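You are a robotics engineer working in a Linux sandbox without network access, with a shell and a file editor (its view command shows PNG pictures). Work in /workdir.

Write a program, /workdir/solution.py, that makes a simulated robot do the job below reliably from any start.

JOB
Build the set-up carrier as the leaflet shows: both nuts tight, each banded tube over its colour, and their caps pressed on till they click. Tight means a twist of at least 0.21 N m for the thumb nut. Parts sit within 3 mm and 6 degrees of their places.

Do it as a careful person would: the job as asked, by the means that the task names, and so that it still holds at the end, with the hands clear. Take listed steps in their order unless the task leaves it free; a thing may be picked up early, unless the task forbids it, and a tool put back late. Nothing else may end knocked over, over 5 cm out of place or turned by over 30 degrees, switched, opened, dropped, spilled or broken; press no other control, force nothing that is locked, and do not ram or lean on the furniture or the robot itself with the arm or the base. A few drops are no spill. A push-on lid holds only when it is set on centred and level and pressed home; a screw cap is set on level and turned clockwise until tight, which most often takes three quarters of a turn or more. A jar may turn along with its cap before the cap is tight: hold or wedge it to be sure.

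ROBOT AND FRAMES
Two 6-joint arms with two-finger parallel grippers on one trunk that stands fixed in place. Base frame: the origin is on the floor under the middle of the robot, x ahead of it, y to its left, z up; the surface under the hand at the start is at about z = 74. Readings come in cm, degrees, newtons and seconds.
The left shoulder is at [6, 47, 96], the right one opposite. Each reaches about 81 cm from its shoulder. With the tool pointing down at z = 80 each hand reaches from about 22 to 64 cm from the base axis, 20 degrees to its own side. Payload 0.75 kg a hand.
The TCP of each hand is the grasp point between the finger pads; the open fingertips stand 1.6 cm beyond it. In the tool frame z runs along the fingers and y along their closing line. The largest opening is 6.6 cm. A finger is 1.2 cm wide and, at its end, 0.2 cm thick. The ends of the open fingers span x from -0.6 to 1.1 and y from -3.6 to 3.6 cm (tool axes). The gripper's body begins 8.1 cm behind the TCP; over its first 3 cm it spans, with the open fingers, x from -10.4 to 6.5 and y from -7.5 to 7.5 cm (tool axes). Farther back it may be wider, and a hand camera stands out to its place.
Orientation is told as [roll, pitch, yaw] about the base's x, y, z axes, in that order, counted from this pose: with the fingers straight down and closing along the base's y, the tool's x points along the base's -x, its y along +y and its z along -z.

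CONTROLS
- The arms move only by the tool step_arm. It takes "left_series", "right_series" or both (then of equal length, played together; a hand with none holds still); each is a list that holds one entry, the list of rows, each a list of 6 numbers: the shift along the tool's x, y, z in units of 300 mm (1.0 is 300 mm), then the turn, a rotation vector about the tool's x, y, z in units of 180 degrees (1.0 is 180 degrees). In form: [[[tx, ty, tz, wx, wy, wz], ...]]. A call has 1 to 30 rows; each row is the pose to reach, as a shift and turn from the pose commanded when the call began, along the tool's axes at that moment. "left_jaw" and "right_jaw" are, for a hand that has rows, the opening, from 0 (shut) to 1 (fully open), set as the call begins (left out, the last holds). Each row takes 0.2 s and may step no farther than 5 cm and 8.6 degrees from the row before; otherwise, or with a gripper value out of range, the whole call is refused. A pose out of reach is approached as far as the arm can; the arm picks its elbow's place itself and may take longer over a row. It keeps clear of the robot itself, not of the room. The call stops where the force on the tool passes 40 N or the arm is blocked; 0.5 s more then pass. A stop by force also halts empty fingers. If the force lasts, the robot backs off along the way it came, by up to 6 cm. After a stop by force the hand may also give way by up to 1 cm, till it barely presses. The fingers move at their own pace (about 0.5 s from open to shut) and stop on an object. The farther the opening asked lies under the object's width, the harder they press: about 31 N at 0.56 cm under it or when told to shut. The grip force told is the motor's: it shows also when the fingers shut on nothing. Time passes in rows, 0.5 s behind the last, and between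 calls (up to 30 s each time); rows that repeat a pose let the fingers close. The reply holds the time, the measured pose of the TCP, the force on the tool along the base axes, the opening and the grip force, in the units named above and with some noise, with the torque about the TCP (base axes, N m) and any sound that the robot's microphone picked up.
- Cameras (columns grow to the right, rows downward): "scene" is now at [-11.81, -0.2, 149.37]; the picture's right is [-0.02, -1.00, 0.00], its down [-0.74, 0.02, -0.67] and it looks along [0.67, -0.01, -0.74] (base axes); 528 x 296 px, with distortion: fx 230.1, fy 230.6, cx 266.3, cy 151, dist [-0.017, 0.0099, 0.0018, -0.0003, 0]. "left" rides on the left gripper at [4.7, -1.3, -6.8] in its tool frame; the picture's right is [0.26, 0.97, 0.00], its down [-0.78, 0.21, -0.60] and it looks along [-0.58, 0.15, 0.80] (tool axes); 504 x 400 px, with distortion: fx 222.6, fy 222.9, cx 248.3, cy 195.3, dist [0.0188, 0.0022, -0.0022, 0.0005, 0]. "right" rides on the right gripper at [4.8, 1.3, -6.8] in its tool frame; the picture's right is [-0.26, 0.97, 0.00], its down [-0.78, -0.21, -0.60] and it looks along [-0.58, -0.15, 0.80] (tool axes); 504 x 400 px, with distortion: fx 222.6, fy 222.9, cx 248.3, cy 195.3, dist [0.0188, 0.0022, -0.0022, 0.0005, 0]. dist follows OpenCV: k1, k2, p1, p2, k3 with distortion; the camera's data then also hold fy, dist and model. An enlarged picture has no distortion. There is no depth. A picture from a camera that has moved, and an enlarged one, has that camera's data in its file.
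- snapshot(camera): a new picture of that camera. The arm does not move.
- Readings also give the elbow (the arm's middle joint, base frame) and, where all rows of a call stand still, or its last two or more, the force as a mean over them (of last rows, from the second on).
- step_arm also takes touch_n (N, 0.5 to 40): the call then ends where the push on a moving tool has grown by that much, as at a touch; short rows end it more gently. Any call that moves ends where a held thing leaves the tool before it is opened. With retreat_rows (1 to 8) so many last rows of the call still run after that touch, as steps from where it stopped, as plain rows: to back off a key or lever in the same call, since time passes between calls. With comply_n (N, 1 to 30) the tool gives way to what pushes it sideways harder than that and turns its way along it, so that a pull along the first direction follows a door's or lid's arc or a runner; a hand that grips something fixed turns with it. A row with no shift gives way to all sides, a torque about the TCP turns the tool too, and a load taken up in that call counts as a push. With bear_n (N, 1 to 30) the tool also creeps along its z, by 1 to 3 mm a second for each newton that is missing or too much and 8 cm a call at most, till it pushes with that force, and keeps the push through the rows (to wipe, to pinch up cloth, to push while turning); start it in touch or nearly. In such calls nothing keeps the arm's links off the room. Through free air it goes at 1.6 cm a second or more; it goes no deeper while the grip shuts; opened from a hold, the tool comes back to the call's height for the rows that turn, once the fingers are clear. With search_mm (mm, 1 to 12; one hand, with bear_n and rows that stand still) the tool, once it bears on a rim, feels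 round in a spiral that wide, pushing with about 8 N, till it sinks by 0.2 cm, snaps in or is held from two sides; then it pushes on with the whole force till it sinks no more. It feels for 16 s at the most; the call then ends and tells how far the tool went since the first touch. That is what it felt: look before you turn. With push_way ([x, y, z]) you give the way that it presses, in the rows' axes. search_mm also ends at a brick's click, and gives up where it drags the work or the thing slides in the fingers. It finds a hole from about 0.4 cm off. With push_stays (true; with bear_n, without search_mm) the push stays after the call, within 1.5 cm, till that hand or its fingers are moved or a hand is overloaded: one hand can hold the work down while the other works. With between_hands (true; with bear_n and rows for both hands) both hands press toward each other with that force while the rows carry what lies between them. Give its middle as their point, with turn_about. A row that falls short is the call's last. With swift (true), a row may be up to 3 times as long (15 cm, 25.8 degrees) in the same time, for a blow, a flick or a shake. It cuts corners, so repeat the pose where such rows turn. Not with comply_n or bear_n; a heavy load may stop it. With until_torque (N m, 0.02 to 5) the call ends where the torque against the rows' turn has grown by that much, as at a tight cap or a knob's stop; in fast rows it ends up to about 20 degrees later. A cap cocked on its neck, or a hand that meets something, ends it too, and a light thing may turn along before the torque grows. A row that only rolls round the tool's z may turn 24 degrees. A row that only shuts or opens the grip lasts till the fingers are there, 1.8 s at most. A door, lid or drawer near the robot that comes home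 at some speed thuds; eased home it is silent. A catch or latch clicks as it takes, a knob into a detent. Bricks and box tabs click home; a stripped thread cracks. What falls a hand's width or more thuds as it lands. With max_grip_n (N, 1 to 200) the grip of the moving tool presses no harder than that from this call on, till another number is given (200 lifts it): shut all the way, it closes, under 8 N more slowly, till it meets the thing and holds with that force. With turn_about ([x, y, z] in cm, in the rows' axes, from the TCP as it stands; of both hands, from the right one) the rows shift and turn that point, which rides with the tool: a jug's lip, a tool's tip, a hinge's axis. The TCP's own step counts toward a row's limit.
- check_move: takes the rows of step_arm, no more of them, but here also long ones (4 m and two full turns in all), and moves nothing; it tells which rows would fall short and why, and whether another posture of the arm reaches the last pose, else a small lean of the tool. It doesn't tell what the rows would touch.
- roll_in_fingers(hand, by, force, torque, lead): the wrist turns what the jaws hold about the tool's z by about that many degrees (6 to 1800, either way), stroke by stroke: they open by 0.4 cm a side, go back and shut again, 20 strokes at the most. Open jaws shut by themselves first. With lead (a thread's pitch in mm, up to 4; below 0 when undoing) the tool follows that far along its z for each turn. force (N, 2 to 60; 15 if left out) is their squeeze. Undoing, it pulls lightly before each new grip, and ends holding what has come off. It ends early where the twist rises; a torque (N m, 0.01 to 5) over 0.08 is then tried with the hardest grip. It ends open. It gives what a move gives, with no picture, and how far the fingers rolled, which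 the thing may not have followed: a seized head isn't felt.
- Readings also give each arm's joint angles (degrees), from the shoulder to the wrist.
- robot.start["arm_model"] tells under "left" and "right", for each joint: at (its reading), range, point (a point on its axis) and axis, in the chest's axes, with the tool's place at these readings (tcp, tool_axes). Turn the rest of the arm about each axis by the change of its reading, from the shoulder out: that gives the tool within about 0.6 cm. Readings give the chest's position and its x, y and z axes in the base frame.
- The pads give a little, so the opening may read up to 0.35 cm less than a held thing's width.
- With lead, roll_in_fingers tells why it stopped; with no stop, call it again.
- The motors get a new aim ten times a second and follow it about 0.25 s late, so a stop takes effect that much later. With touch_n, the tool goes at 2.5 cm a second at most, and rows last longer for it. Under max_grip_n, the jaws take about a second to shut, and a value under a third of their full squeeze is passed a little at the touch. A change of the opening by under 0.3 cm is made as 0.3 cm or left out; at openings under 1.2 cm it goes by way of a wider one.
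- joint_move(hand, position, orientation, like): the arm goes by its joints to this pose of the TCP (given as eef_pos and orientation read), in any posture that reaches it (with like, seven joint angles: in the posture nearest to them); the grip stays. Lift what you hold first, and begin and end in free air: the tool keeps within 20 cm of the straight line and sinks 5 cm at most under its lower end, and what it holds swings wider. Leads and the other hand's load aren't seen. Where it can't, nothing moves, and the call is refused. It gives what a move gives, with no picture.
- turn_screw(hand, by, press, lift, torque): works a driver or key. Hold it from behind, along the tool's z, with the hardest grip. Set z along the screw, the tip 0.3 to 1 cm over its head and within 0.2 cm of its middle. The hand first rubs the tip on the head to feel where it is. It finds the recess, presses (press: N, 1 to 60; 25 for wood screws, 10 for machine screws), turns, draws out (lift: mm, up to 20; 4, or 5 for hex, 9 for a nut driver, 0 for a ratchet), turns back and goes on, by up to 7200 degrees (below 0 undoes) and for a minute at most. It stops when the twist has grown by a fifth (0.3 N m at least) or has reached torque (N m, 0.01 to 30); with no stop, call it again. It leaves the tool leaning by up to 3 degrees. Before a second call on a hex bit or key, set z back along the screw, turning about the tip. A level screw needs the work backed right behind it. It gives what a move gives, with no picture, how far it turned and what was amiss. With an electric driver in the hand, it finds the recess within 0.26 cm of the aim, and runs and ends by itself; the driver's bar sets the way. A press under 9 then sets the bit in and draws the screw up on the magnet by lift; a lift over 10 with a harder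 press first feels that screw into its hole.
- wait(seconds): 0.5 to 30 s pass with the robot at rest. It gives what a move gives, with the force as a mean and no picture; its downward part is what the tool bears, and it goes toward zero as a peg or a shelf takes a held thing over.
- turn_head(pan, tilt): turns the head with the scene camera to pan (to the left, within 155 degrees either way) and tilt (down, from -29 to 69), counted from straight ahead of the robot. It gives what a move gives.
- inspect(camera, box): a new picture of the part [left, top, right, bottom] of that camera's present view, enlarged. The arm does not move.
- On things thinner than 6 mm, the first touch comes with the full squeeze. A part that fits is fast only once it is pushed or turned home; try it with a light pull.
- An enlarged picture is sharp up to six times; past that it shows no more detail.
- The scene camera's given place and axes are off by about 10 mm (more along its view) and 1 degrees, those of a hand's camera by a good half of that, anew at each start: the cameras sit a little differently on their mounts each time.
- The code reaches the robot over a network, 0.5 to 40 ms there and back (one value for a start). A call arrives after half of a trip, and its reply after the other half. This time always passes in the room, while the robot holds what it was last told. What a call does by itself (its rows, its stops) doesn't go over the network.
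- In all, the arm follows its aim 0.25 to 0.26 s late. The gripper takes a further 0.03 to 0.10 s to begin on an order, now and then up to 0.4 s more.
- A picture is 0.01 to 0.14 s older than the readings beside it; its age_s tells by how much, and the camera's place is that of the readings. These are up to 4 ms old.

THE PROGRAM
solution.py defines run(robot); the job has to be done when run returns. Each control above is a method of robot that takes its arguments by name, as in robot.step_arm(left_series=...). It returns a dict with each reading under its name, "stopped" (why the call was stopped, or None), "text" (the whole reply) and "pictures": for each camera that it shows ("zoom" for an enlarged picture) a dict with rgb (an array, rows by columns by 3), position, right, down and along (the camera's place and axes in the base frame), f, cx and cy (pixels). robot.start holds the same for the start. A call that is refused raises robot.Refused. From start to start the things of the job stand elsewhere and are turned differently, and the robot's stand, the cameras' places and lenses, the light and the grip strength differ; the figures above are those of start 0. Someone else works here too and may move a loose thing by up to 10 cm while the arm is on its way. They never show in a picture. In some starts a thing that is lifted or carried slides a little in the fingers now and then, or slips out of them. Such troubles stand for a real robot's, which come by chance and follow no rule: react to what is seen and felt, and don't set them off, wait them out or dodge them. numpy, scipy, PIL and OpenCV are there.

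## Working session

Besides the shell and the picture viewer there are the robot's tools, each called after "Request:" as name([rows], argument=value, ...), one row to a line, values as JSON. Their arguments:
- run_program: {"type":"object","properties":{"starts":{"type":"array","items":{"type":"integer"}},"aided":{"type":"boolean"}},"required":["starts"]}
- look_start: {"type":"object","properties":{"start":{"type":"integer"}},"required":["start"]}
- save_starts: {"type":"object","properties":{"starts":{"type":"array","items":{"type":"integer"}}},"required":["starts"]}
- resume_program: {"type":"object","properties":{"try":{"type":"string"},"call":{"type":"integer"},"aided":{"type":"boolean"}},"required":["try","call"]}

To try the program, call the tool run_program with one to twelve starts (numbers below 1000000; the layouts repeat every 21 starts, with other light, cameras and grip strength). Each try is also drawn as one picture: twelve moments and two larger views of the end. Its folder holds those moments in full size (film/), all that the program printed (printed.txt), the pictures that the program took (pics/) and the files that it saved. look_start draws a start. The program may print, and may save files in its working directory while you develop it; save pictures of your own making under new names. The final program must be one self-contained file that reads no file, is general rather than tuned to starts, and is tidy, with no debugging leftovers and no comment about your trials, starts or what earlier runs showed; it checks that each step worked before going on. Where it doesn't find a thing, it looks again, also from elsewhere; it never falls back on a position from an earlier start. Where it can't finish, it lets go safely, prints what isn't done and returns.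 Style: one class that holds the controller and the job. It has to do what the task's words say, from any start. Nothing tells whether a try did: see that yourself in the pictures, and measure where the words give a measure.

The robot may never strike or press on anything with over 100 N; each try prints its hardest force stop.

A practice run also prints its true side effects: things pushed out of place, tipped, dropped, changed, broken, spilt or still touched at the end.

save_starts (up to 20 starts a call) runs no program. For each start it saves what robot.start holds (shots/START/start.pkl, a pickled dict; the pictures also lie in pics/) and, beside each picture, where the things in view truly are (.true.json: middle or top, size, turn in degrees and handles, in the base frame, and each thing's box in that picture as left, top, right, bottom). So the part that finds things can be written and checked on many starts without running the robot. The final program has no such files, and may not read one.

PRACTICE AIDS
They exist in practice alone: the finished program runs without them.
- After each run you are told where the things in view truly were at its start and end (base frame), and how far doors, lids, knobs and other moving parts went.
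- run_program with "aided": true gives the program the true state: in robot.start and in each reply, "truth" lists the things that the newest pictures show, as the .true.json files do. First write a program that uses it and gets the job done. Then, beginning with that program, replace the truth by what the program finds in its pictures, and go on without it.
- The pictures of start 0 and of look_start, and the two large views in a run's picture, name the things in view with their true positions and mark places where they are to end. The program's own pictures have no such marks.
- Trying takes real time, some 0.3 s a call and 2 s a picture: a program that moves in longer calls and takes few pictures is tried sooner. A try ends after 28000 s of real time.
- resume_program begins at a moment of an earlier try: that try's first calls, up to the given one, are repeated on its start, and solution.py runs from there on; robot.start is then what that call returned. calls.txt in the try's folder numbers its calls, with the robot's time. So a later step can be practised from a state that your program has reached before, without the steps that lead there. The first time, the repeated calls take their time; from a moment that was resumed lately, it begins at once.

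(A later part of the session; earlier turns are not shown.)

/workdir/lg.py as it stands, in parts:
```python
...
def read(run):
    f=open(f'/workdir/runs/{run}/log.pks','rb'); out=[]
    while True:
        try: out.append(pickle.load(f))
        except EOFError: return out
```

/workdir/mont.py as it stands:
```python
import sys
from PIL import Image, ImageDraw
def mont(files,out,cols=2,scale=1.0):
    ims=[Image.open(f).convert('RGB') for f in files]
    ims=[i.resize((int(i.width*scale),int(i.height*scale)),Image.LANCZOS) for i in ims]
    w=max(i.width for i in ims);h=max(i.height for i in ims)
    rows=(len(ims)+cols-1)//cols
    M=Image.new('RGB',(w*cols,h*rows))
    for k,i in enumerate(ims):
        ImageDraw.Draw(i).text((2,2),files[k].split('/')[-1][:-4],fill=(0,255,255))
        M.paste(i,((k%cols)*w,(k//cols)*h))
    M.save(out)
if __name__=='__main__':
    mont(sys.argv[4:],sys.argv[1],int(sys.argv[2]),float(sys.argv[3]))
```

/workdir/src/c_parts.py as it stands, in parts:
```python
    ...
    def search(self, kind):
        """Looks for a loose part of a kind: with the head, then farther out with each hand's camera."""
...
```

Request:
run_program(starts=[168,169,170,171,172,174,178,180,184,186,187,188], aided=true)

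```text
start 168: the program ran to its end; ended at 1145 s after 750 calls; force stops 0; side effects: none; picture: runs/024_start168/film.png
truly, at the start (base frame, cm): short yellow cup middle [59.6, 18.1, 77.6], turned 177.0 degrees; short yellow cup middle [45.7, 26.9, 77.6], turned -20.0 degrees; short yellow cup middle [53.5, 27.3, 77.6], turned 15.0 degrees; short yellow cup middle [57.9, -1.9, 77.6], turned -67.0 degrees; keeper plate middle [35.5, -6.0, 76.6], turned -90.0 degrees; blue-banded master tube middle [47.5, -29.5, 80.4], turned -90.0 degrees; white-banded master tube middle [55.5, -29.5, 80.4], turned -90.0 degrees; green-banded master tube middle [47.5, -36.5, 80.4], turned -90.0 degrees; orange-banded master tube middle [55.5, -36.5, 80.4], turned -90.0 degrees; thumb nut middle [26.4, 13.4, 75.1], turned -103.0 degrees; thumb nut middle [40.4, 19.3, 75.7], turned -72.0 degrees; small red cap middle [61.2, -14.5, 75.3], turned 116.0 degrees; small red cap middle [29.1, -13.2, 75.6], turned -131.0 degrees; small red cap middle [60.3, -41.5, 75.2], turned -16.0 degrees; carrier kit board middle [44.0, -6.0, 75.5], turned -90.0 degrees; set-up carrier middle [49.0, -6.0, 77.4], turned -90.0 degrees
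truly, at the end (base frame, cm): short yellow cup middle [49.0, -9.1, 79.4], turned 140.0 degrees; short yellow cup middle [49.0, -2.9, 79.4], turned -39.0 degrees; short yellow cup middle [49.0, 3.3, 79.4], turned 7.0 degrees; short yellow cup middle [49.0, -15.3, 79.4], turned -71.0 degrees; keeper plate middle [35.8, -6.1, 76.6], turned -91.0 degrees; blue-banded master tube middle [49.0, 3.4, 83.0], turned -89.0 degrees; white-banded master tube middle [49.0, -2.9, 83.0], turned -57.0 degrees; green-banded master tube middle [48.9, -9.1, 83.0], turned -112.0 degrees; orange-banded master tube middle [55.5, -36.5, 80.4], turned -90.0 degrees; thumb nut middle [49.0, -21.5, 79.6], turned -128.0 degrees; small red cap middle [61.2, -14.5, 75.3], turned 116.0 degrees; small red cap middle [45.7, -1.1, 77.4], turned -96.0 degrees; small red cap middle [48.9, -9.1, 88.2], turned 105.0 degrees; small red cap middle [49.0, 3.4, 88.2], turned -7.0 degrees; brown mailer right front ear middle [40.3, 64.0, 74.1], turned to -0.0 degrees (shut 90.0, open 0.0); brown mailer right inner wall middle [49.0, 56.1, 74.1], turned to 0.0 degrees (shut 90.0, open 0.0)
truly, parts that move: brown mailer right front ear turns from 90 (shut) to 0 (open) degrees: -0 at the start, -0 to -0 on the way, -0 at the end; brown mailer right inner wall turns from 90 (shut) to 0 (open) degrees: 0 at the start, 0 to 0 on the way, 0 at the end; brown mailer right wall top turns from 90 (shut) to 0 (open) degrees: 0 at the start, 0 to 0 on the way, 0 at the end
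Not confirmed: a tube is not seen in its place.

start 169: the program ran to its end; ended at 1051 s after 618 calls; force stops 0; side effects: none; picture: runs/024_start169/film.png
truly, at the start (base frame, cm): short yellow cup middle [40.0, 35.3, 77.6], turned 18.0 degrees; short yellow cup middle [60.3, 20.5, 77.6], turned 5.0 degrees; short yellow cup middle [57.6, 6.4, 77.6], turned -123.0 degrees; short yellow cup middle [28.6, 26.1, 77.6], turned 1.0 degrees; keeper plate middle [35.5, 4.0, 76.6], turned -90.0 degrees; blue-banded master tube middle [47.5, -19.5, 80.4], turned -90.0 degrees; white-banded master tube middle [55.5, -19.5, 80.4], turned -90.0 degrees; green-banded master tube middle [47.5, -26.5, 80.4], turned -90.0 degrees; orange-banded master tube middle [55.5, -26.5, 80.4], turned -90.0 degrees; thumb nut middle [59.4, 14.1, 75.7], turned 111.0 degrees; thumb nut middle [41.6, 26.3, 75.7], turned -47.0 degrees; small red cap middle [26.8, 2.0, 75.3], turned -161.0 degrees; small red cap middle [29.5, -4.0, 75.6], turned 50.0 degrees; small red cap middle [41.3, -32.8, 74.7], turned -96.0 degrees; small red cap middle [28.2, -25.2, 75.6], turned 111.0 degrees; carrier kit board middle [44.0, 4.0, 75.5], turned -90.0 degrees
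truly, at the end (base frame, cm): short yellow cup middle [49.0, 0.9, 79.4], turned -9.0 degrees; short yellow cup middle [49.0, -5.3, 79.4], turned -20.0 degrees; short yellow cup middle [49.0, 13.3, 79.4], turned -124.0 degrees; short yellow cup middle [49.0, 7.1, 79.4], turned 2.0 degrees; keeper plate middle [40.7, 3.3, 76.2], turned -90.0 degrees; blue-banded master tube middle [64.3, 21.9, 75.3], turned -4.0 degrees; white-banded master tube middle [49.0, 7.2, 83.0], turned -68.0 degrees; green-banded master tube middle [51.5, -25.7, 76.2], turned -177.0 degrees; orange-banded master tube middle [55.5, -26.5, 80.4], turned -90.0 degrees; thumb nut middle [55.5, 5.8, 75.7], turned 12.0 degrees; thumb nut middle [41.6, 26.3, 75.7], turned -47.0 degrees; small red cap middle [26.8, 2.0, 75.3], turned -162.0 degrees; small red cap middle [29.5, -4.0, 75.6], turned 50.0 degrees; small red cap middle [41.3, -32.8, 74.7], turned -96.0 degrees; small red cap middle [28.2, -25.2, 75.6], turned 111.0 degrees; brown mailer right inner wall middle [49.0, 66.1, 74.1], turned to 0.0 degrees (shut 90.0, open 0.0)
truly, parts that move: brown mailer right inner wall turns from 90 (shut) to 0 (open) degrees: 0 at the start, 0 to 0 on the way, 0 at the end
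Not confirmed: a tube is not seen in its place.
Not confirmed: a cap is not seen in its place.
Not confirmed: a cap is not seen in its place.
Not confirmed: a cap is not seen in its place.
Not confirmed: a cap is not seen in its place.
Not confirmed: a tube is not seen in its place.

start 170: the program ran to its end; ended at 896 s after 617 calls; force stops 0; side effects: none; picture: runs/024_start170/film.png
truly, at the start (base frame, cm): short yellow cup middle [54.8, 18.8, 77.6], turned 83.0 degrees; short yellow cup middle [63.9, 27.7, 77.6], turned 65.0 degrees; short yellow cup middle [63.4, 7.3, 77.6], turned -119.0 degrees; short yellow cup middle [51.9, 26.6, 77.6], turned 143.0 degrees; keeper plate middle [40.5, -6.0, 76.6], turned -90.0 degrees; blue-banded master tube middle [52.5, -29.5, 80.4], turned -90.0 degrees; white-banded master tube middle [60.5, -29.5, 80.4], turned -90.0 degrees; green-banded master tube middle [52.5, -36.5, 80.4], turned -90.0 degrees; orange-banded master tube middle [60.5, -36.5, 80.4], turned -90.0 degrees; thumb nut middle [34.0, 13.0, 75.7], turned 83.0 degrees; thumb nut middle [31.7, 24.7, 75.2], turned 74.0 degrees; small red cap middle [33.3, -17.4, 75.6], turned 65.0 degrees; small red cap middle [47.7, -37.0, 75.6], turned -105.0 degrees; small red cap middle [31.7, -36.6, 75.3], turned 68.0 degrees; small red cap middle [48.5, -42.9, 74.7], turned 24.0 degrees; carrier kit board middle [49.0, -6.0, 75.5], turned -90.0 degrees
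truly, at the end (base frame, cm): short yellow cup middle [53.7, 3.3, 79.4], turned 71.0 degrees; short yellow cup middle [53.8, -2.9, 79.4], turned 38.0 degrees; short yellow cup middle [53.8, -9.0, 79.4], turned -106.0 degrees; short yellow cup middle [53.9, -15.3, 79.4], turned 69.0 degrees; keeper plate middle [43.5, -5.2, 76.6], turned -90.0 degrees; blue-banded master tube middle [53.7, 3.3, 83.0], turned -35.0 degrees; white-banded master tube middle [53.7, -2.9, 83.0], turned -65.0 degrees; green-banded master tube middle [53.9, -9.0, 83.0], turned -63.0 degrees; orange-banded master tube middle [60.5, -36.5, 80.4], turned -90.0 degrees; thumb nut middle [53.7, 9.5, 79.6], turned 75.0 degrees; thumb nut middle [31.7, 24.7, 75.2], turned 74.0 degrees; small red cap middle [47.7, -3.1, 75.6], turned 98.0 degrees; small red cap middle [53.7, 3.3, 88.2], turned -27.0 degrees; small red cap middle [53.9, -9.0, 88.2], turned -54.0 degrees; small red cap middle [57.1, -33.7, 75.6], turned 82.0 degrees; brown mailer right front ear middle [45.3, 64.0, 74.1], turned to -0.0 degrees (shut 90.0, open 0.0)
truly, parts that move: brown mailer right front ear turns from 90 (shut) to 0 (open) degrees: -0 at the start, -0 to -0 on the way, -0 at the end
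Not confirmed: a tube is not seen in its place.
Not confirmed: a nut is not seen in its place.
Not confirmed: a cap is not seen in its place.

start 171: the program ran to its end; ended at 976 s after 678 calls; force stops 0; side effects: none; picture: runs/024_start171/film.png
truly, at the start (base frame, cm): short yellow cup middle [59.1, 17.0, 77.6], turned 39.0 degrees; short yellow cup middle [47.9, 28.1, 77.6], turned -111.0 degrees; short yellow cup middle [42.0, 20.9, 77.6], turned 178.0 degrees; short yellow cup middle [29.6, 22.9, 77.6], turned -40.0 degrees; keeper plate middle [35.5, -1.0, 76.6], turned -90.0 degrees; blue-banded master tube middle [47.5, -24.5, 80.4], turned -90.0 degrees; white-banded master tube middle [55.5, -24.5, 80.4], turned -90.0 degrees; green-banded master tube middle [47.5, -31.5, 80.4], turned -90.0 degrees; orange-banded master tube middle [55.5, -31.5, 80.4], turned -90.0 degrees; thumb nut middle [26.8, 10.5, 75.3], turned 26.0 degrees; thumb nut middle [29.1, 15.3, 75.7], turned 22.0 degrees; small red cap middle [61.0, -6.2, 75.4], turned -104.0 degrees; small red cap middle [27.8, -31.4, 75.6], turned 33.0 degrees; small red cap middle [55.6, -4.3, 75.6], turned -108.0 degrees; small red cap middle [29.5, -9.9, 75.6], turned 13.0 degrees; carrier kit board middle [44.0, -1.0, 75.5], turned -90.0 degrees
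truly, at the end (base frame, cm): short yellow cup middle [49.0, -10.3, 79.4], turned 29.0 degrees; short yellow cup middle [49.0, 2.1, 79.4], turned -134.0 degrees; short yellow cup middle [49.0, -4.1, 79.4], turned 163.0 degrees; short yellow cup middle [49.0, 8.3, 79.4], turned -37.0 degrees; keeper plate middle [49.0, -1.0, 77.8], turned -90.0 degrees; blue-banded master tube middle [48.9, 8.3, 83.0], turned 23.0 degrees; white-banded master tube middle [48.9, 2.1, 83.0], turned -66.0 degrees; green-banded master tube middle [49.0, -4.1, 83.0], turned -59.0 degrees; orange-banded master tube middle [55.5, -31.5, 80.4], turned -90.0 degrees; thumb nut middle [49.0, -16.5, 79.6], turned -150.0 degrees; thumb nut middle [43.3, -0.5, 76.3], turned -87.0 degrees; small red cap middle [61.1, -6.2, 75.4], turned -104.0 degrees; small red cap middle [48.9, 8.3, 88.2], turned -25.0 degrees; small red cap middle [49.0, -4.1, 88.2], turned -121.0 degrees; small red cap middle [43.9, 2.8, 75.6], turned 26.0 degrees; brown mailer right inner wall middle [49.0, 61.1, 74.1], turned to 0.0 degrees (shut 90.0, open 0.0)
truly, parts that move: brown mailer right front ear turns from 90 (shut) to 0 (open) degrees: -0 at the start, -0 to -0 on the way, -0 at the end; brown mailer right inner wall turns from 90 (shut) to 0 (open) degrees: 0 at the start, 0 to 0 on the way, 0 at the end
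Not confirmed: a tube is not seen in its place.

start 172: the program ran to its end; ended at 1055 s after 678 calls; force stops 0; side effects: none; picture: runs/024_start172/film.png
truly, at the start (base frame, cm): short yellow cup middle [67.7, 30.5, 77.2], turned -95.0 degrees; short yellow cup middle [60.0, 30.0, 77.6], turned -90.0 degrees; short yellow cup middle [64.5, -5.1, 77.6], turned -76.0 degrees; short yellow cup middle [45.1, 32.7, 77.6], turned 103.0 degrees; keeper plate middle [40.5, -1.0, 76.6], turned -90.0 degrees; blue-banded master tube middle [52.5, -24.5, 80.4], turned -90.0 degrees; white-banded master tube middle [60.5, -24.5, 80.4], turned -90.0 degrees; green-banded master tube middle [52.5, -31.5, 80.4], turned -90.0 degrees; orange-banded master tube middle [60.5, -31.5, 80.4], turned -90.0 degrees; thumb nut middle [35.0, 28.3, 75.7], turned 61.0 degrees; thumb nut middle [52.2, 24.0, 75.7], turned 51.0 degrees; small red cap middle [33.1, 1.6, 75.6], turned 29.0 degrees; small red cap middle [31.8, -36.8, 75.2], turned -65.0 degrees; small red cap middle [31.8, -6.0, 75.3], turned -120.0 degrees; small red cap middle [65.2, -14.1, 75.6], turned -84.0 degrees; black hose plug middle [60.6, -63.1, 74.7], turned -90.0 degrees
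truly, at the end (base frame, cm): short yellow cup middle [53.9, -4.1, 79.4], turned -127.0 degrees; short yellow cup middle [54.0, 2.1, 79.4], turned -116.0 degrees; short yellow cup middle [54.0, -10.3, 79.4], turned -43.0 degrees; short yellow cup middle [53.9, 8.3, 79.4], turned 84.0 degrees; keeper plate middle [53.9, -1.0, 77.8], turned -90.0 degrees; blue-banded master tube middle [71.3, 4.1, 75.3], turned -178.0 degrees; white-banded master tube middle [54.0, 2.1, 83.0], turned -67.0 degrees; green-banded master tube middle [54.0, -4.1, 83.0], turned -109.0 degrees; orange-banded master tube middle [60.5, -31.5, 80.4], turned -90.0 degrees; thumb nut middle [54.0, -16.5, 79.6], turned 9.0 degrees; thumb nut middle [52.2, 24.0, 75.7], turned 51.0 degrees; small red cap middle [54.0, -4.1, 88.2], turned 12.0 degrees; small red cap middle [31.8, -36.8, 75.2], turned -64.0 degrees; small red cap middle [31.8, -6.0, 75.3], turned -120.0 degrees; small red cap middle [65.2, -14.1, 75.6], turned -84.0 degrees; brown mailer right front ear middle [45.3, 69.0, 74.1], turned to -0.0 degrees (shut 90.0, open 0.0)
truly, parts that move: brown mailer right front ear turns from 90 (shut) to 0 (open) degrees: -0 at the start, -0 to -0 on the way, -0 at the end
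Not confirmed: a tube is not seen in its place.
Not confirmed: a nut is not seen in its place.
Not confirmed: a cap is not seen in its place.
Not confirmed: a cap is not seen in its place.

start 174: the program ran to its end; ended at 1203 s after 793 calls; force stops 0; side effects: none; picture: runs/024_start174/film.png
truly, at the start (base frame, cm): short yellow cup middle [37.8, 21.6, 77.6], turned -137.0 degrees; short yellow cup middle [37.8, 38.9, 77.6], turned 69.0 degrees; short yellow cup middle [72.1, 39.2, 77.3], turned -91.0 degrees; short yellow cup middle [52.5, 32.5, 77.6], turned -74.0 degrees; keeper plate middle [45.5, 9.0, 76.6], turned -90.0 degrees; blue-banded master tube middle [57.5, -14.5, 80.4], turned -90.0 degrees; white-banded master tube middle [65.5, -14.5, 80.4], turned -90.0 degrees; green-banded master tube middle [57.5, -21.5, 80.4], turned -90.0 degrees; orange-banded master tube middle [65.5, -21.5, 80.4], turned -90.0 degrees; thumb nut middle [41.3, 31.6, 75.7], turned 144.0 degrees; thumb nut middle [55.8, 39.2, 75.7], turned -21.0 degrees; small red cap middle [39.2, 8.6, 75.6], turned 43.0 degrees; small red cap middle [38.2, -12.4, 75.6], turned 103.0 degrees; small red cap middle [46.7, -24.3, 75.6], turned 67.0 degrees; small red cap middle [40.7, -23.4, 75.6], turned -22.0 degrees; carrier kit board middle [54.0, 9.0, 75.5], turned -90.0 degrees
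truly, at the end (base frame, cm): short yellow cup middle [59.0, 12.1, 79.4], turned -137.0 degrees; short yellow cup middle [59.0, 18.3, 79.4], turned 56.0 degrees; short yellow cup middle [57.4, 1.4, 79.9], turned -115.0 degrees; short yellow cup middle [58.9, 5.9, 79.4], turned -96.0 degrees; keeper plate middle [44.9, 9.4, 76.6], turned -91.0 degrees; blue-banded master tube middle [75.3, -1.4, 75.3], turned 180.0 degrees; white-banded master tube middle [66.7, -3.8, 76.9], turned 110.0 degrees; green-banded master tube middle [58.9, 5.9, 83.0], turned -29.0 degrees; orange-banded master tube middle [65.5, -21.5, 80.4], turned -90.0 degrees; thumb nut middle [41.3, 31.6, 75.7], turned 144.0 degrees; thumb nut middle [59.0, 24.5, 79.6], turned 45.0 degrees; small red cap middle [58.9, 5.9, 88.2], turned 86.0 degrees; small red cap middle [57.0, 1.8, 82.9], turned -13.0 degrees; small red cap middle [46.7, -24.3, 75.6], turned 67.0 degrees; small red cap middle [40.7, -23.4, 75.6], turned -22.0 degrees
truly, parts that move: brown mailer right front ear turns from 90 (shut) to 0 (open) degrees: -0 at the start, -0 to -0 on the way, -0 at the end; brown mailer right inner wall turns from 90 (shut) to 0 (open) degrees: 0 at the start, 0 to 0 on the way, 0 at the end
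Not confirmed: a tube is not seen in its place.
Not confirmed: a cap is not seen in its place.
Not confirmed: a cap is not seen in its place.

start 178: the program ran to its end; ended at 1002 s after 666 calls; force stops 0; side effects: none; picture: runs/024_start178/film.png
truly, at the start (base frame, cm): short yellow cup middle [30.2, 22.4, 77.2], turned -176.0 degrees; short yellow cup middle [60.0, 35.0, 77.6], turned -90.0 degrees; short yellow cup middle [47.3, 36.4, 77.6], turned -1.0 degrees; short yellow cup middle [63.5, 17.3, 77.6], turned 11.0 degrees; keeper plate middle [40.5, 4.0, 76.6], turned -90.0 degrees; blue-banded master tube middle [52.5, -19.5, 80.4], turned -90.0 degrees; white-banded master tube middle [60.5, -19.5, 80.4], turned -90.0 degrees; green-banded master tube middle [52.5, -26.5, 80.4], turned -90.0 degrees; orange-banded master tube middle [60.5, -26.5, 80.4], turned -90.0 degrees; thumb nut middle [46.2, 26.8, 75.7], turned -81.0 degrees; thumb nut middle [34.2, 15.3, 75.7], turned 96.0 degrees; small red cap middle [60.8, 3.7, 75.6], turned 53.0 degrees; small red cap middle [31.8, -0.7, 75.3], turned -130.0 degrees; small red cap middle [42.0, -29.3, 75.6], turned -101.0 degrees; small red cap middle [46.3, -17.9, 75.6], turned 107.0 degrees; carrier kit board middle [49.0, 4.0, 75.5], turned -90.0 degrees
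truly, at the end (base frame, cm): short yellow cup middle [54.0, 7.1, 79.4], turned 174.0 degrees; short yellow cup middle [54.0, -5.3, 79.4], turned -155.0 degrees; short yellow cup middle [54.0, 0.9, 79.4], turned -30.0 degrees; short yellow cup middle [63.1, 1.6, 77.2], turned -173.0 degrees; keeper plate middle [54.0, 3.9, 77.8], turned -90.0 degrees; blue-banded master tube middle [53.9, 13.3, 82.9], turned -68.0 degrees; white-banded master tube middle [53.9, 7.1, 83.0], turned -54.0 degrees; green-banded master tube middle [54.0, 0.9, 83.0], turned -69.0 degrees; orange-banded master tube middle [60.5, -26.5, 80.4], turned -90.0 degrees; thumb nut middle [46.2, 26.8, 75.7], turned -81.0 degrees; thumb nut middle [54.0, -11.5, 79.6], turned 46.0 degrees; small red cap middle [53.9, 13.3, 88.1], turned 12.0 degrees; small red cap middle [31.8, -0.7, 75.3], turned -131.0 degrees; small red cap middle [54.0, 0.9, 88.2], turned -55.0 degrees; small red cap middle [46.3, -17.9, 75.6], turned 107.0 degrees; brown mailer right front ear middle [45.3, 74.0, 74.1], turned to -0.0 degrees (shut 90.0, open 0.0)
truly, parts that move: brown mailer right front ear turns from 90 (shut) to 0 (open) degrees: -0 at the start, -0 to -0 on the way, -0 at the end
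Not confirmed: a tube is not seen in its place.
Not confirmed: a cap is not seen in its place.
Not confirmed: a cap is not seen in its place.

start 180: the program ran to its end; ended at 909 s after 626 calls; force stops 0; side effects: none; picture: runs/024_start180/film.png
truly, at the start (base frame, cm): short yellow cup middle [63.1, 17.9, 77.6], turned 33.0 degrees; short yellow cup middle [63.5, 27.8, 77.6], turned 148.0 degrees; short yellow cup middle [51.0, 22.5, 77.6], turned -90.0 degrees; short yellow cup middle [33.5, 30.1, 77.6], turned 68.0 degrees; keeper plate middle [40.5, -1.0, 76.6], turned -90.0 degrees; blue-banded master tube middle [52.5, -24.5, 80.4], turned -90.0 degrees; white-banded master tube middle [60.5, -24.5, 80.4], turned -90.0 degrees; green-banded master tube middle [52.5, -31.5, 80.4], turned -90.0 degrees; orange-banded master tube middle [60.5, -31.5, 80.4], turned -90.0 degrees; thumb nut middle [31.5, 18.8, 75.0], turned 13.0 degrees; thumb nut middle [52.5, 30.4, 75.7], turned -161.0 degrees; small red cap middle [33.2, -8.0, 75.6], turned -15.0 degrees; small red cap middle [45.8, -35.1, 75.6], turned 78.0 degrees; small red cap middle [64.5, -36.9, 75.2], turned -9.0 degrees; small red cap middle [46.7, -7.5, 75.6], turned 103.0 degrees; carrier kit board middle [49.0, -1.0, 75.5], turned -90.0 degrees
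truly, at the end (base frame, cm): short yellow cup middle [54.0, 8.3, 79.4], turned 20.0 degrees; short yellow cup middle [54.0, -4.1, 79.4], turned 119.0 degrees; short yellow cup middle [54.0, 2.1, 79.4], turned -104.0 degrees; short yellow cup middle [54.0, -10.3, 79.4], turned 39.0 degrees; keeper plate middle [53.9, -1.1, 77.8], turned -90.0 degrees; blue-banded master tube middle [71.1, 5.0, 75.3], turned 179.0 degrees; white-banded master tube middle [53.9, 2.0, 83.0], turned -67.0 degrees; green-banded master tube middle [54.0, -4.1, 83.0], turned -69.0 degrees; orange-banded master tube middle [60.5, -31.5, 80.4], turned -90.0 degrees; thumb nut middle [31.5, 18.8, 75.0], turned 13.0 degrees; thumb nut middle [54.0, -16.5, 79.6], turned 135.0 degrees; small red cap middle [54.0, -4.1, 88.2], turned -30.0 degrees; small red cap middle [45.8, -35.1, 75.6], turned 78.0 degrees; small red cap middle [64.5, -36.9, 75.2], turned -9.0 degrees; small red cap middle [46.7, -7.5, 75.6], turned 103.0 degrees; brown mailer right front ear middle [45.3, 69.0, 74.1], turned to -0.0 degrees (shut 90.0, open 0.0)
truly, parts that move: brown mailer right front ear turns from 90 (shut) to 0 (open) degrees: -0 at the start, -0 to -0 on the way, -0 at the end; brown mailer right inner wall turns from 90 (shut) to 0 (open) degrees: 0 at the start, 0 to 0 on the way, 0 at the end
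Not confirmed: a tube is not seen in its place.
Not confirmed: a nut is not seen in its place.
Not confirmed: a cap is not seen in its place.
Not confirmed: a cap is not seen in its place.

start 184: the program ran to its end; ended at 862 s after 577 calls; force stops 0; side effects: none; picture: runs/024_start184/film.png
truly, at the start (base frame, cm): short yellow cup middle [63.9, 9.5, 77.6], turned -107.0 degrees; short yellow cup middle [54.7, 25.6, 77.6], turned -171.0 degrees; short yellow cup middle [46.8, 20.9, 77.6], turned -72.0 degrees; short yellow cup middle [33.9, 27.2, 77.6], turned 125.0 degrees; keeper plate middle [40.5, -6.0, 76.6], turned -90.0 degrees; blue-banded master tube middle [52.5, -29.5, 80.4], turned -90.0 degrees; white-banded master tube middle [60.5, -29.5, 80.4], turned -90.0 degrees; green-banded master tube middle [52.5, -36.5, 80.4], turned -90.0 degrees; orange-banded master tube middle [60.5, -36.5, 80.4], turned -90.0 degrees; thumb nut middle [34.7, 15.0, 75.7], turned -39.0 degrees; thumb nut middle [63.9, 27.5, 75.7], turned -94.0 degrees; small red cap middle [48.0, -37.3, 75.6], turned -169.0 degrees; small red cap middle [66.0, -34.6, 75.4], turned 162.0 degrees; small red cap middle [31.0, -30.3, 74.7], turned 50.0 degrees; small red cap middle [42.4, -36.6, 75.6], turned -126.0 degrees; carrier kit board middle [49.0, -6.0, 75.5], turned -90.0 degrees
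truly, at the end (base frame, cm): short yellow cup middle [54.0, -9.1, 79.4], turned -110.0 degrees; short yellow cup middle [53.3, 14.2, 78.4], turned -174.0 degrees; short yellow cup middle [54.0, -2.9, 79.4], turned -56.0 degrees; short yellow cup middle [54.0, 3.3, 79.4], turned 149.0 degrees; keeper plate middle [54.0, -6.0, 77.8], turned -90.0 degrees; blue-banded master tube middle [69.7, -8.6, 75.2], turned -151.0 degrees; white-banded master tube middle [54.1, -2.9, 83.0], turned -65.0 degrees; green-banded master tube middle [54.0, -9.0, 83.0], turned -64.0 degrees; orange-banded master tube middle [60.5, -36.5, 80.4], turned -90.0 degrees; thumb nut middle [54.0, -21.5, 79.6], turned -98.0 degrees; thumb nut middle [63.9, 27.5, 75.7], turned -94.0 degrees; small red cap middle [31.0, -30.3, 74.7], turned 50.0 degrees; small red cap middle [54.0, -9.0, 88.2], turned -88.0 degrees; brown mailer right front ear middle [45.3, 64.0, 74.1], turned to -0.0 degrees (shut 90.0, open 0.0); brown mailer right inner wall middle [54.0, 56.1, 74.1], turned to 0.0 degrees (shut 90.0, open 0.0); brown mailer right wall top middle [54.0, 59.5, 74.1], turned to 0.0 degrees (shut 90.0, open 0.0)
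truly, parts that move: brown mailer right front ear turns from 90 (shut) to 0 (open) degrees: -0 at the start, -0 to -0 on the way, -0 at the end; brown mailer right inner wall turns from 90 (shut) to 0 (open) degrees: 0 at the start, 0 to 0 on the way, 0 at the end; brown mailer right wall top turns from 90 (shut) to 0 (open) degrees: 0 at the start, 0 to 0 on the way, 0 at the end
Not confirmed: a tube is not seen in its place.
Not confirmed: a nut is not seen in its place.
Not confirmed: a cap is not seen in its place.
Not confirmed: a cap is not seen in its place.

start 186: the program ran to its end; ended at 1324 s after 772 calls; force stops 0; side effects: none; picture: runs/024_start186/film.png
truly, at the start (base frame, cm): short yellow cup middle [43.4, 28.2, 77.6], turned -85.0 degrees; short yellow cup middle [58.7, 31.5, 77.6], turned 78.0 degrees; short yellow cup middle [51.0, 32.6, 77.6], turned -11.0 degrees; short yellow cup middle [34.6, 29.4, 77.6], turned -103.0 degrees; keeper plate middle [40.5, 4.0, 76.6], turned -90.0 degrees; blue-banded master tube middle [52.5, -19.5, 80.4], turned -90.0 degrees; white-banded master tube middle [60.5, -19.5, 80.4], turned -90.0 degrees; green-banded master tube middle [52.5, -26.5, 80.4], turned -90.0 degrees; orange-banded master tube middle [60.5, -26.5, 80.4], turned -90.0 degrees; thumb nut middle [66.5, 29.4, 75.0], turned 56.0 degrees; thumb nut middle [34.3, 14.6, 75.7], turned 180.0 degrees; small red cap middle [37.9, -31.6, 75.3], turned -15.0 degrees; small red cap middle [56.4, -31.6, 75.3], turned -44.0 degrees; small red cap middle [49.4, -30.8, 75.6], turned -65.0 degrees; small red cap middle [45.1, -21.8, 75.6], turned -24.0 degrees; carrier kit board middle [49.0, 4.0, 75.5], turned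 -90.0 degrees
truly, at the end (base frame, cm): short yellow cup middle [54.0, 1.0, 79.5], turned -97.0 degrees; short yellow cup middle [54.0, -5.4, 79.6], turned 72.0 degrees; short yellow cup middle [62.9, 13.3, 77.2], turned -82.0 degrees; short yellow cup middle [54.0, 7.1, 79.4], turned -111.0 degrees; keeper plate middle [47.4, 3.1, 75.2], turned -90.0 degrees; blue-banded master tube middle [68.4, -2.0, 75.3], turned -19.0 degrees; white-banded master tube middle [53.9, 7.0, 83.0], turned -53.0 degrees; green-banded master tube middle [56.9, -2.0, 78.1], turned -79.0 degrees; orange-banded master tube middle [60.5, -26.5, 80.4], turned -90.0 degrees; thumb nut middle [66.5, 29.4, 75.0], turned 57.0 degrees; thumb nut middle [54.0, -11.5, 78.3], turned 150.0 degrees; small red cap middle [37.9, -31.6, 75.3], turned -15.0 degrees; small red cap middle [56.4, -31.6, 75.3], turned -44.0 degrees; small red cap middle [49.4, -30.8, 75.6], turned -65.0 degrees; small red cap middle [45.1, -21.8, 75.6], turned -24.0 degrees; brown mailer right front ear middle [45.3, 74.0, 74.1], turned to -0.0 degrees (shut 90.0, open 0.0)
truly, parts that move: brown mailer right front ear turns from 90 (shut) to 0 (open) degrees: -0 at the start, -0 to -0 on the way, -0 at the end
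Not confirmed: a tube is not seen in its place.
Not confirmed: a cap is not seen in its place.
Not confirmed: a cap is not seen in its place.
Not confirmed: a cap is not seen in its place.
Not confirmed: a cap is not seen in its place.
Not confirmed: a nut is not seen in its place.

start 187: the program ran to its end; ended at 822 s after 519 calls; force stops 0; side effects: none; picture: runs/024_start187/film.png
truly, at the start (base frame, cm): short yellow cup middle [33.4, 7.7, 77.6], turned 172.0 degrees; short yellow cup middle [67.6, 32.4, 77.2], turned -62.0 degrees; short yellow cup middle [62.8, 3.3, 77.6], turned -86.0 degrees; short yellow cup middle [39.2, 22.0, 77.6], turned 95.0 degrees; keeper plate middle [40.5, -1.0, 76.6], turned -90.0 degrees; blue-banded master tube middle [52.5, -24.5, 80.4], turned -90.0 degrees; white-banded master tube middle [60.5, -24.5, 80.4], turned -90.0 degrees; green-banded master tube middle [52.5, -31.5, 80.4], turned -90.0 degrees; orange-banded master tube middle [60.5, -31.5, 80.4], turned -90.0 degrees; thumb nut middle [31.3, 27.7, 75.1], turned 86.0 degrees; thumb nut middle [34.5, 15.1, 75.7], turned -81.0 degrees; small red cap middle [34.2, -9.6, 75.6], turned -60.0 degrees; small red cap middle [31.4, -22.9, 75.2], turned 157.0 degrees; small red cap middle [38.5, -35.3, 75.6], turned -109.0 degrees; carrier kit board middle [49.0, -1.0, 75.5], turned -90.0 degrees; set-up carrier middle [54.0, -1.0, 77.4], turned -90.0 degrees
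truly, at the end (base frame, cm): short yellow cup middle [54.0, 8.3, 79.4], turned -96.0 degrees; short yellow cup middle [54.0, -4.1, 79.4], turned -95.0 degrees; short yellow cup middle [54.0, -10.3, 79.4], turned -114.0 degrees; short yellow cup middle [54.0, 2.1, 79.4], turned 104.0 degrees; keeper plate middle [54.0, -1.0, 77.8], turned -90.0 degrees; blue-banded master tube middle [44.9, -17.7, 76.2], turned 155.0 degrees; white-banded master tube middle [54.0, 2.1, 83.0], turned -67.0 degrees; green-banded master tube middle [54.0, -4.0, 83.0], turned -159.0 degrees; orange-banded master tube middle [60.5, -31.5, 80.4], turned -90.0 degrees; thumb nut middle [31.3, 27.7, 75.1], turned 86.0 degrees; thumb nut middle [55.0, 13.7, 79.5], turned -142.0 degrees; small red cap middle [54.0, -4.0, 88.2], turned -90.0 degrees; small red cap middle [66.9, -26.6, 74.7], turned 53.0 degrees; small red cap middle [31.4, -22.9, 75.2], turned 157.0 degrees; small red cap middle [38.5, -35.3, 75.6], turned -109.0 degrees; brown mailer right front ear middle [45.3, 69.0, 74.1], turned to -0.0 degrees (shut 90.0, open 0.0)
truly, parts that move: brown mailer right front ear turns from 90 (shut) to 0 (open) degrees: -0 at the start, -0 to -0 on the way, -0 at the end; brown mailer right inner wall turns from 90 (shut) to 0 (open) degrees: 0 at the start, 0 to 0 on the way, 0 at the end
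Not confirmed: a tube is not seen in its place.
Not confirmed: a nut is not seen in its place.
Not confirmed: a cap is not seen in its place.
Not confirmed: a cap is not seen in its place.

start 188: the program ran to its end; ended at 1439 s after 734 calls; force stops 0; side effects: none; picture: runs/024_start188/film.png
truly, at the start (base frame, cm): short yellow cup middle [62.4, 10.2, 77.6], turned 29.0 degrees; short yellow cup middle [64.1, 19.3, 77.6], turned 44.0 degrees; short yellow cup middle [47.9, 17.0, 77.6], turned 160.0 degrees; short yellow cup middle [55.7, 18.2, 77.6], turned -72.0 degrees; keeper plate middle [40.5, -6.0, 76.6], turned -90.0 degrees; blue-banded master tube middle [52.5, -29.5, 80.4], turned -90.0 degrees; white-banded master tube middle [60.5, -29.5, 80.4], turned -90.0 degrees; green-banded master tube middle [52.5, -36.5, 80.4], turned -90.0 degrees; orange-banded master tube middle [60.5, -36.5, 80.4], turned -90.0 degrees; thumb nut middle [62.8, 28.8, 75.7], turned -71.0 degrees; thumb nut middle [42.8, 23.7, 75.7], turned 100.0 degrees; small red cap middle [42.8, -42.6, 74.7], turned 104.0 degrees; small red cap middle [44.7, -32.1, 75.6], turned -176.0 degrees; small red cap middle [33.2, -28.7, 75.6], turned 47.0 degrees; small red cap middle [40.0, -34.1, 75.6], turned -27.0 degrees; brown mailer front wall middle [45.2, 75.0, 74.1], turned to 0.0 degrees (shut 90.0, open 0.0)
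truly, at the end (base frame, cm): short yellow cup middle [54.0, -2.9, 79.4], turned 17.0 degrees; short yellow cup middle [54.0, -9.1, 79.4], turned 37.0 degrees; short yellow cup middle [54.0, -15.3, 79.4], turned 133.0 degrees; short yellow cup middle [54.0, 3.3, 79.4], turned -85.0 degrees; keeper plate middle [42.9, -5.5, 76.6], turned -90.0 degrees; blue-banded master tube middle [55.8, -33.3, 76.1], turned 86.0 degrees; white-banded master tube middle [54.1, -2.9, 83.0], turned -122.0 degrees; green-banded master tube middle [54.1, -9.1, 83.0], turned 64.0 degrees; orange-banded master tube middle [60.5, -36.5, 80.4], turned -90.0 degrees; thumb nut middle [54.0, -21.5, 78.3], turned -83.0 degrees; thumb nut middle [42.8, 23.7, 75.7], turned 100.0 degrees; small red cap middle [42.8, -42.6, 74.7], turned 104.0 degrees; small red cap middle [44.7, -32.1, 75.6], turned -176.0 degrees; small red cap middle [54.1, -9.1, 88.2], turned 5.0 degrees; small red cap middle [40.0, -34.1, 75.6], turned -27.0 degrees; brown mailer right front ear middle [45.3, 64.0, 74.1], turned to -0.0 degrees (shut 90.0, open 0.0)
truly, parts that move: brown mailer front wall turns from 90 (shut) to 0 (open) degrees: 0 at the start, 0 to 0 on the way, 0 at the end; brown mailer right front ear turns from 90 (shut) to 0 (open) degrees: -0 at the start, -0 to -0 on the way, -0 at the end
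Not confirmed: a tube is not seen in its place.
Not confirmed: a nut is not seen in its place.
Not confirmed: a cap is not seen in its place.
Not confirmed: a cap is not seen in its place.
Not confirmed: a cap is not seen in its place.
Not confirmed: a nut is not seen in its place.
```

```bash
cd /workdir; cat > dev/inj.py <<'E'
import sys,re,glob
for f in sorted(glob.glob(f'/workdir/runs/{sys.argv[1]}*/out.txt')):
    T=open(f).read().split('===== ')[1:]
    for t in T:
        L=t.split('\n'); inj=[l for l in L if 'INJECT' in l]; fail=[l for l in L if re.match(r'\w*(Error|Refused)',l)]
        if (inj or fail) and (len(sys.argv)<3 or sys.argv[2] in L[0]):
            sv=[l for l in L if l.startswith('SAVED')]
            print(f.split('/')[-2][9:],' '.join(L[0].split()[:-1]),'-',sv[0][6:] if sv else '',re.sub(r'\s+',' ',re.search(r'\[.*?\]',inj[0]).group(0)) if inj else '', 'FAIL '+fail[0][14:] if fail else 'ok')
E
python3 dev/inj.py 024 | grep -v "ok$"; echo; python3 dev/inj.py 024 | grep "ok$" | awk '{print $2}' | sort | uniq -c; python3 dev/inj.py 024 cup;  grep -c JOLT runs/024*/out.txt | tr '\n' ' '
```

```text
169 nut 1 212 - 287 [ 0.08 15.35 5.05] FAIL a nut does not go into its place
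169 tube 1 289 - 430 [0.04 9. 7.46] FAIL a tube does not go into its place
169 tube 3 463 - 617 [ 1.5 -23.17 8.47] FAIL a tube does not go into its place
172 tube 1 333 - 466 [ 1.67 4.35 10.42] FAIL a tube does not go into its place
174 tube 1 290 - 420 [ 0.37 -13.49 9.94] FAIL a tube does not go into its place
174 tube 2 420 - 628  FAIL a tube does not go into its place
178 cup 1 190 - 301  FAIL a cup does not go into its place
180 tube 1 337 - 472 [ 1.7 1.28 10.23] FAIL a tube does not go into its place
184 cup 4 41 - 57 [-2.85 13.7 6.5 ] FAIL the left arm's way is blocked
184 tube 1 275 - 411 [ 4.22 -5.54 10.45] FAIL a tube does not go into its place
186 cup 1 171 - 295  FAIL a cup does not go into its place
186 keeper plate 295 - 377 [-6.68 -0.76 10.36] FAIL the keeper plate does not go into its place
186 tube 1 455 - 591 [ 1.21 -6.78 10.47] FAIL a tube does not go into its place
186 tube 3 630 - 771 [ 0.57 -5.14 10.83] FAIL a tube does not go into its place
187 tube 1 286 - 316 [ -0.28 -21.53 10. ] FAIL a tube is not to be found
188 tube 1 332 - 520 [ -1.69 -23.56 8.05] FAIL a tube does not go into its place

     14 cap
     11 cup
      8 keeper
     11 nut
     14 tube
168 cup 3 72 - 144 [ 4.7 30.9 7.73] ok
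169 cup 2 100 - 161 [-20.44 22.16 1.99] ok
170 cup 3 103 - 171 [ 1.47 -1.08 4.39] ok
171 cup 2 129 - 190 [ 0.72 23.95 6.55] ok
172 cup 4 41 - 104 [10.39 -3.91 6.22] ok
174 cup 2 117 - 165 [0.27 3.07 2.57] ok
178 cup 4 66 - 126 [ 4.19 -2.37 3.96] ok
178 cup 1 190 - 301  FAIL a cup does not go into its place
180 cup 1 165 - 230 [ 8.96 19.05 3.22] ok
184 cup 4 41 - 57 [-2.85 13.7 6.5 ] FAIL the left arm's way is blocked
186 cup 4 42 - 102 [3. 4.32 7.85] ok
186 cup 1 171 - 295  FAIL a cup does not go into its place
187 cup 3 74 - 146 [-3.76 -0. 4.56] ok
188 cup 1 175 - 239 [ 1.6 24.39 1.73] ok
runs/024_start168/out.txt:0 runs/024_start169/out.txt:0 runs/024_start170/out.txt:4 runs/024_start171/out.txt:0 runs/024_start172/out.txt:0 runs/024_start174/out.txt:0 runs/024_start178/out.txt:0 runs/024_start180/out.txt:0 runs/024_start184/out.txt:0 runs/024_start186/out.txt:2 runs/024_start187/out.txt:0 runs/024_start188/out.txt:0 
```

```bash
cd /workdir; cat > dev/st.py <<'E'
import sys,re
T=open(f'/workdir/runs/{sys.argv[1]}/out.txt').read().split('===== ')[1:]
a,b=(int(sys.argv[3]),int(sys.argv[4])) if len(sys.argv)>4 else (0,30)
for t in T:
    if t.startswith(sys.argv[2]):
        out=[]
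        for l in t.split('\n'):
            if l.startswith(('  head','   end')): continue
            l=re.sub(r' in \[.*?\] d \[.*?\] \[.*?\] sp \[.*?\]','',l); l=re.sub(r'\s+',' ',l).replace('[ ','[').replace(' ]',']').replace('-0. ','0 ').replace('-0.]','0]')
            l=re.sub(r'(\d+\.\d)\d+(?=[ \]])',lambda m:m.group(0) if m.group(0).startswith('0.') else m.group(1),l)[:int(sys.argv[5]) if len(sys.argv)>5 else 170]
            if not out or out[-1][:50]!=l[:50]: out.append(l)
        print('\n'.join(out[a:b]))
E
for s in 168 169 170 174 188; do python3 dev/st.py 024_start$s keeper | grep "INJECT\|SEATED"; done; grep -h "SEATED.*plate" runs/023*/out.txt | awk '{print $(NF-7),$(NF-6),$(NF-5)}' | tr '\n' ';'; echo; python3 dev/st.py 024_start186 keeper 0 16; ls runs/024_start168/*seated* | sed -n 5,9p;  ls runs/024_start171/*seated* | sed -n 5,9p
```

```text
 INJECT 246 plate [-13.6 -0.25 9.9] ax[0.4 0.7] t1
 SEATED 254 plate True [0.03 -0.13 2.5] ax[0.3 2.9] t3 0.54 0.54 ERR [13.6 0.08 1.1] true t0
 INJECT 204 plate [-8.7 -0.45 9.9] ax[0.7 -0.6] t1
 SEATED 212 plate True [0.03 0.14 2.5] ax[0.5 -2.7] t3 0.53 0.53 ERR [8.3 0.83 1.5] true t21
 INJECT 244 plate [-10.9 0.31 8.9] ax[0.4 0.6] t1
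 SEATED 252 plate True [0.02 -0.04 2.5] ax[0.6 3.1] t3 0.58 0.58 ERR [10.5 -0.83 1.1] true t0
 INJECT 210 plate [-14.0 0.36 8.1] ax[1. -0.7] t1
 SEATED 218 plate True [-0.02 0.05 2.5] ax[0.1 -0.7] t1 0.58 0.58 ERR [14.0 -0.36 1.1] true t0
 INJECT 253 plate [-11.1 0.44 10.4] ax[-0.1 0.4] t0
 SEATED 261 plate True [0.02 -0.02 2.5] ax[-0.1 3.6] t4 0.55 0.55 ERR [11.1 -0.5 1.1] true t0
0.87 0.87 ERR;0.9 0.9 ERR;ERR [ 0.07;0.86 ERR [;0.89 0.89 ERR;0.85 ERR [;0.89 ERR [;0.9 ERR [;0.93 0.93 ERR;0.89 0.89 ERR;0.92 ERR [;0.9 0.9 ERR;
keeper plate 295 493.6
 look JOLT 307 l 0.68/151 [-13.7 0.1 3.9] d [0.02 0. -0.05] [0. 0.54 -0.05]
 grip 307 True 0.64 0.64 o 5.5 [-13.6 0.14 2.9] ax[0.6 0.2] t1 ERR [0.01 0.04 0.02] true t0
 take_plate 307 True 0.18 [-0.18 0.47 0.88 -7.6 -0.47 0.36]
 INJECT 308 plate [-6.6 -0.76 10.3] ax[1. 0.3] t1
 # 309 step_arm None | heard: thud
 grip LOST 311 0.0
 SEATED 322 plate False [-0.26 0.03 2.5] ax[4.2 -2.2] t5 0.32 0.32 ERR [6.3 0.92 2.5] true t0
 FIND plate 325 0.48 [0.35 -0.09 7.2] ax[-0.2 0.1] t0 ERR [6.9 0.81 7.2] true t0
 take_plate 328 False 0.27 [0.03 -0.38 0.24 0.33 -0.26 -0.1]
 FIND plate 331 0.47 [0.34 -0.13 7.2] ax[-0.1 0.1] t0 ERR [6.9 0.77 7.2] true t0
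 take_plate 334 False 0.29 [0.1 0.09 0.23 -0.56 -0.27 -0.39]
 FIND plate 337 0.48 [0.34 -0.03 7.2] ax[0 0.] t0 ERR [6.9 0.87 7.2] true t0
 take_plate 340 False 0.28 [0.1 0.02 0.37 0.5 1. 0.14]
 FIND plate 343 0.48 [0.35 -0.06 7.2] ax[0 0] t0 ERR [6.9 0.84 7.2] true t0
 look 346 l 0.70/172 [0.6 -0.2 11.5] d [-0.01 -0.08 0.26] [-0.16 -0.15 -0.11]
runs/024_start168/o0202_seated.jpg
runs/024_start168/o0234_seated.jpg
runs/024_start168/o0254_seated.jpg
runs/024_start168/o0304_seated.jpg
runs/024_start168/o0395_seated.jpg
runs/024_start171/o0222_seated.jpg
runs/024_start171/o0263_seated.jpg
runs/024_start171/o0291_seated.jpg
runs/024_start171/o0345_seated.jpg
runs/024_start171/o0375_seated.jpg
```

```bash
cd /workdir; ls runs/024_start186/o032[3-5]* runs/024_start169/o02[1-2]*head*; python3 mont.py v/m.png 2 0.85 runs/024_start168/o0254_seated.jpg runs/024_start171/o0263_seated.jpg runs/024_start186/o0324_head.jpg $(ls runs/024_start169/*head* | tail -1)
```

```text
runs/024_start186/o0324_head.jpgls: cannot access 'runs/024_start169/o02[1-2]*head*': No such file or directory
```

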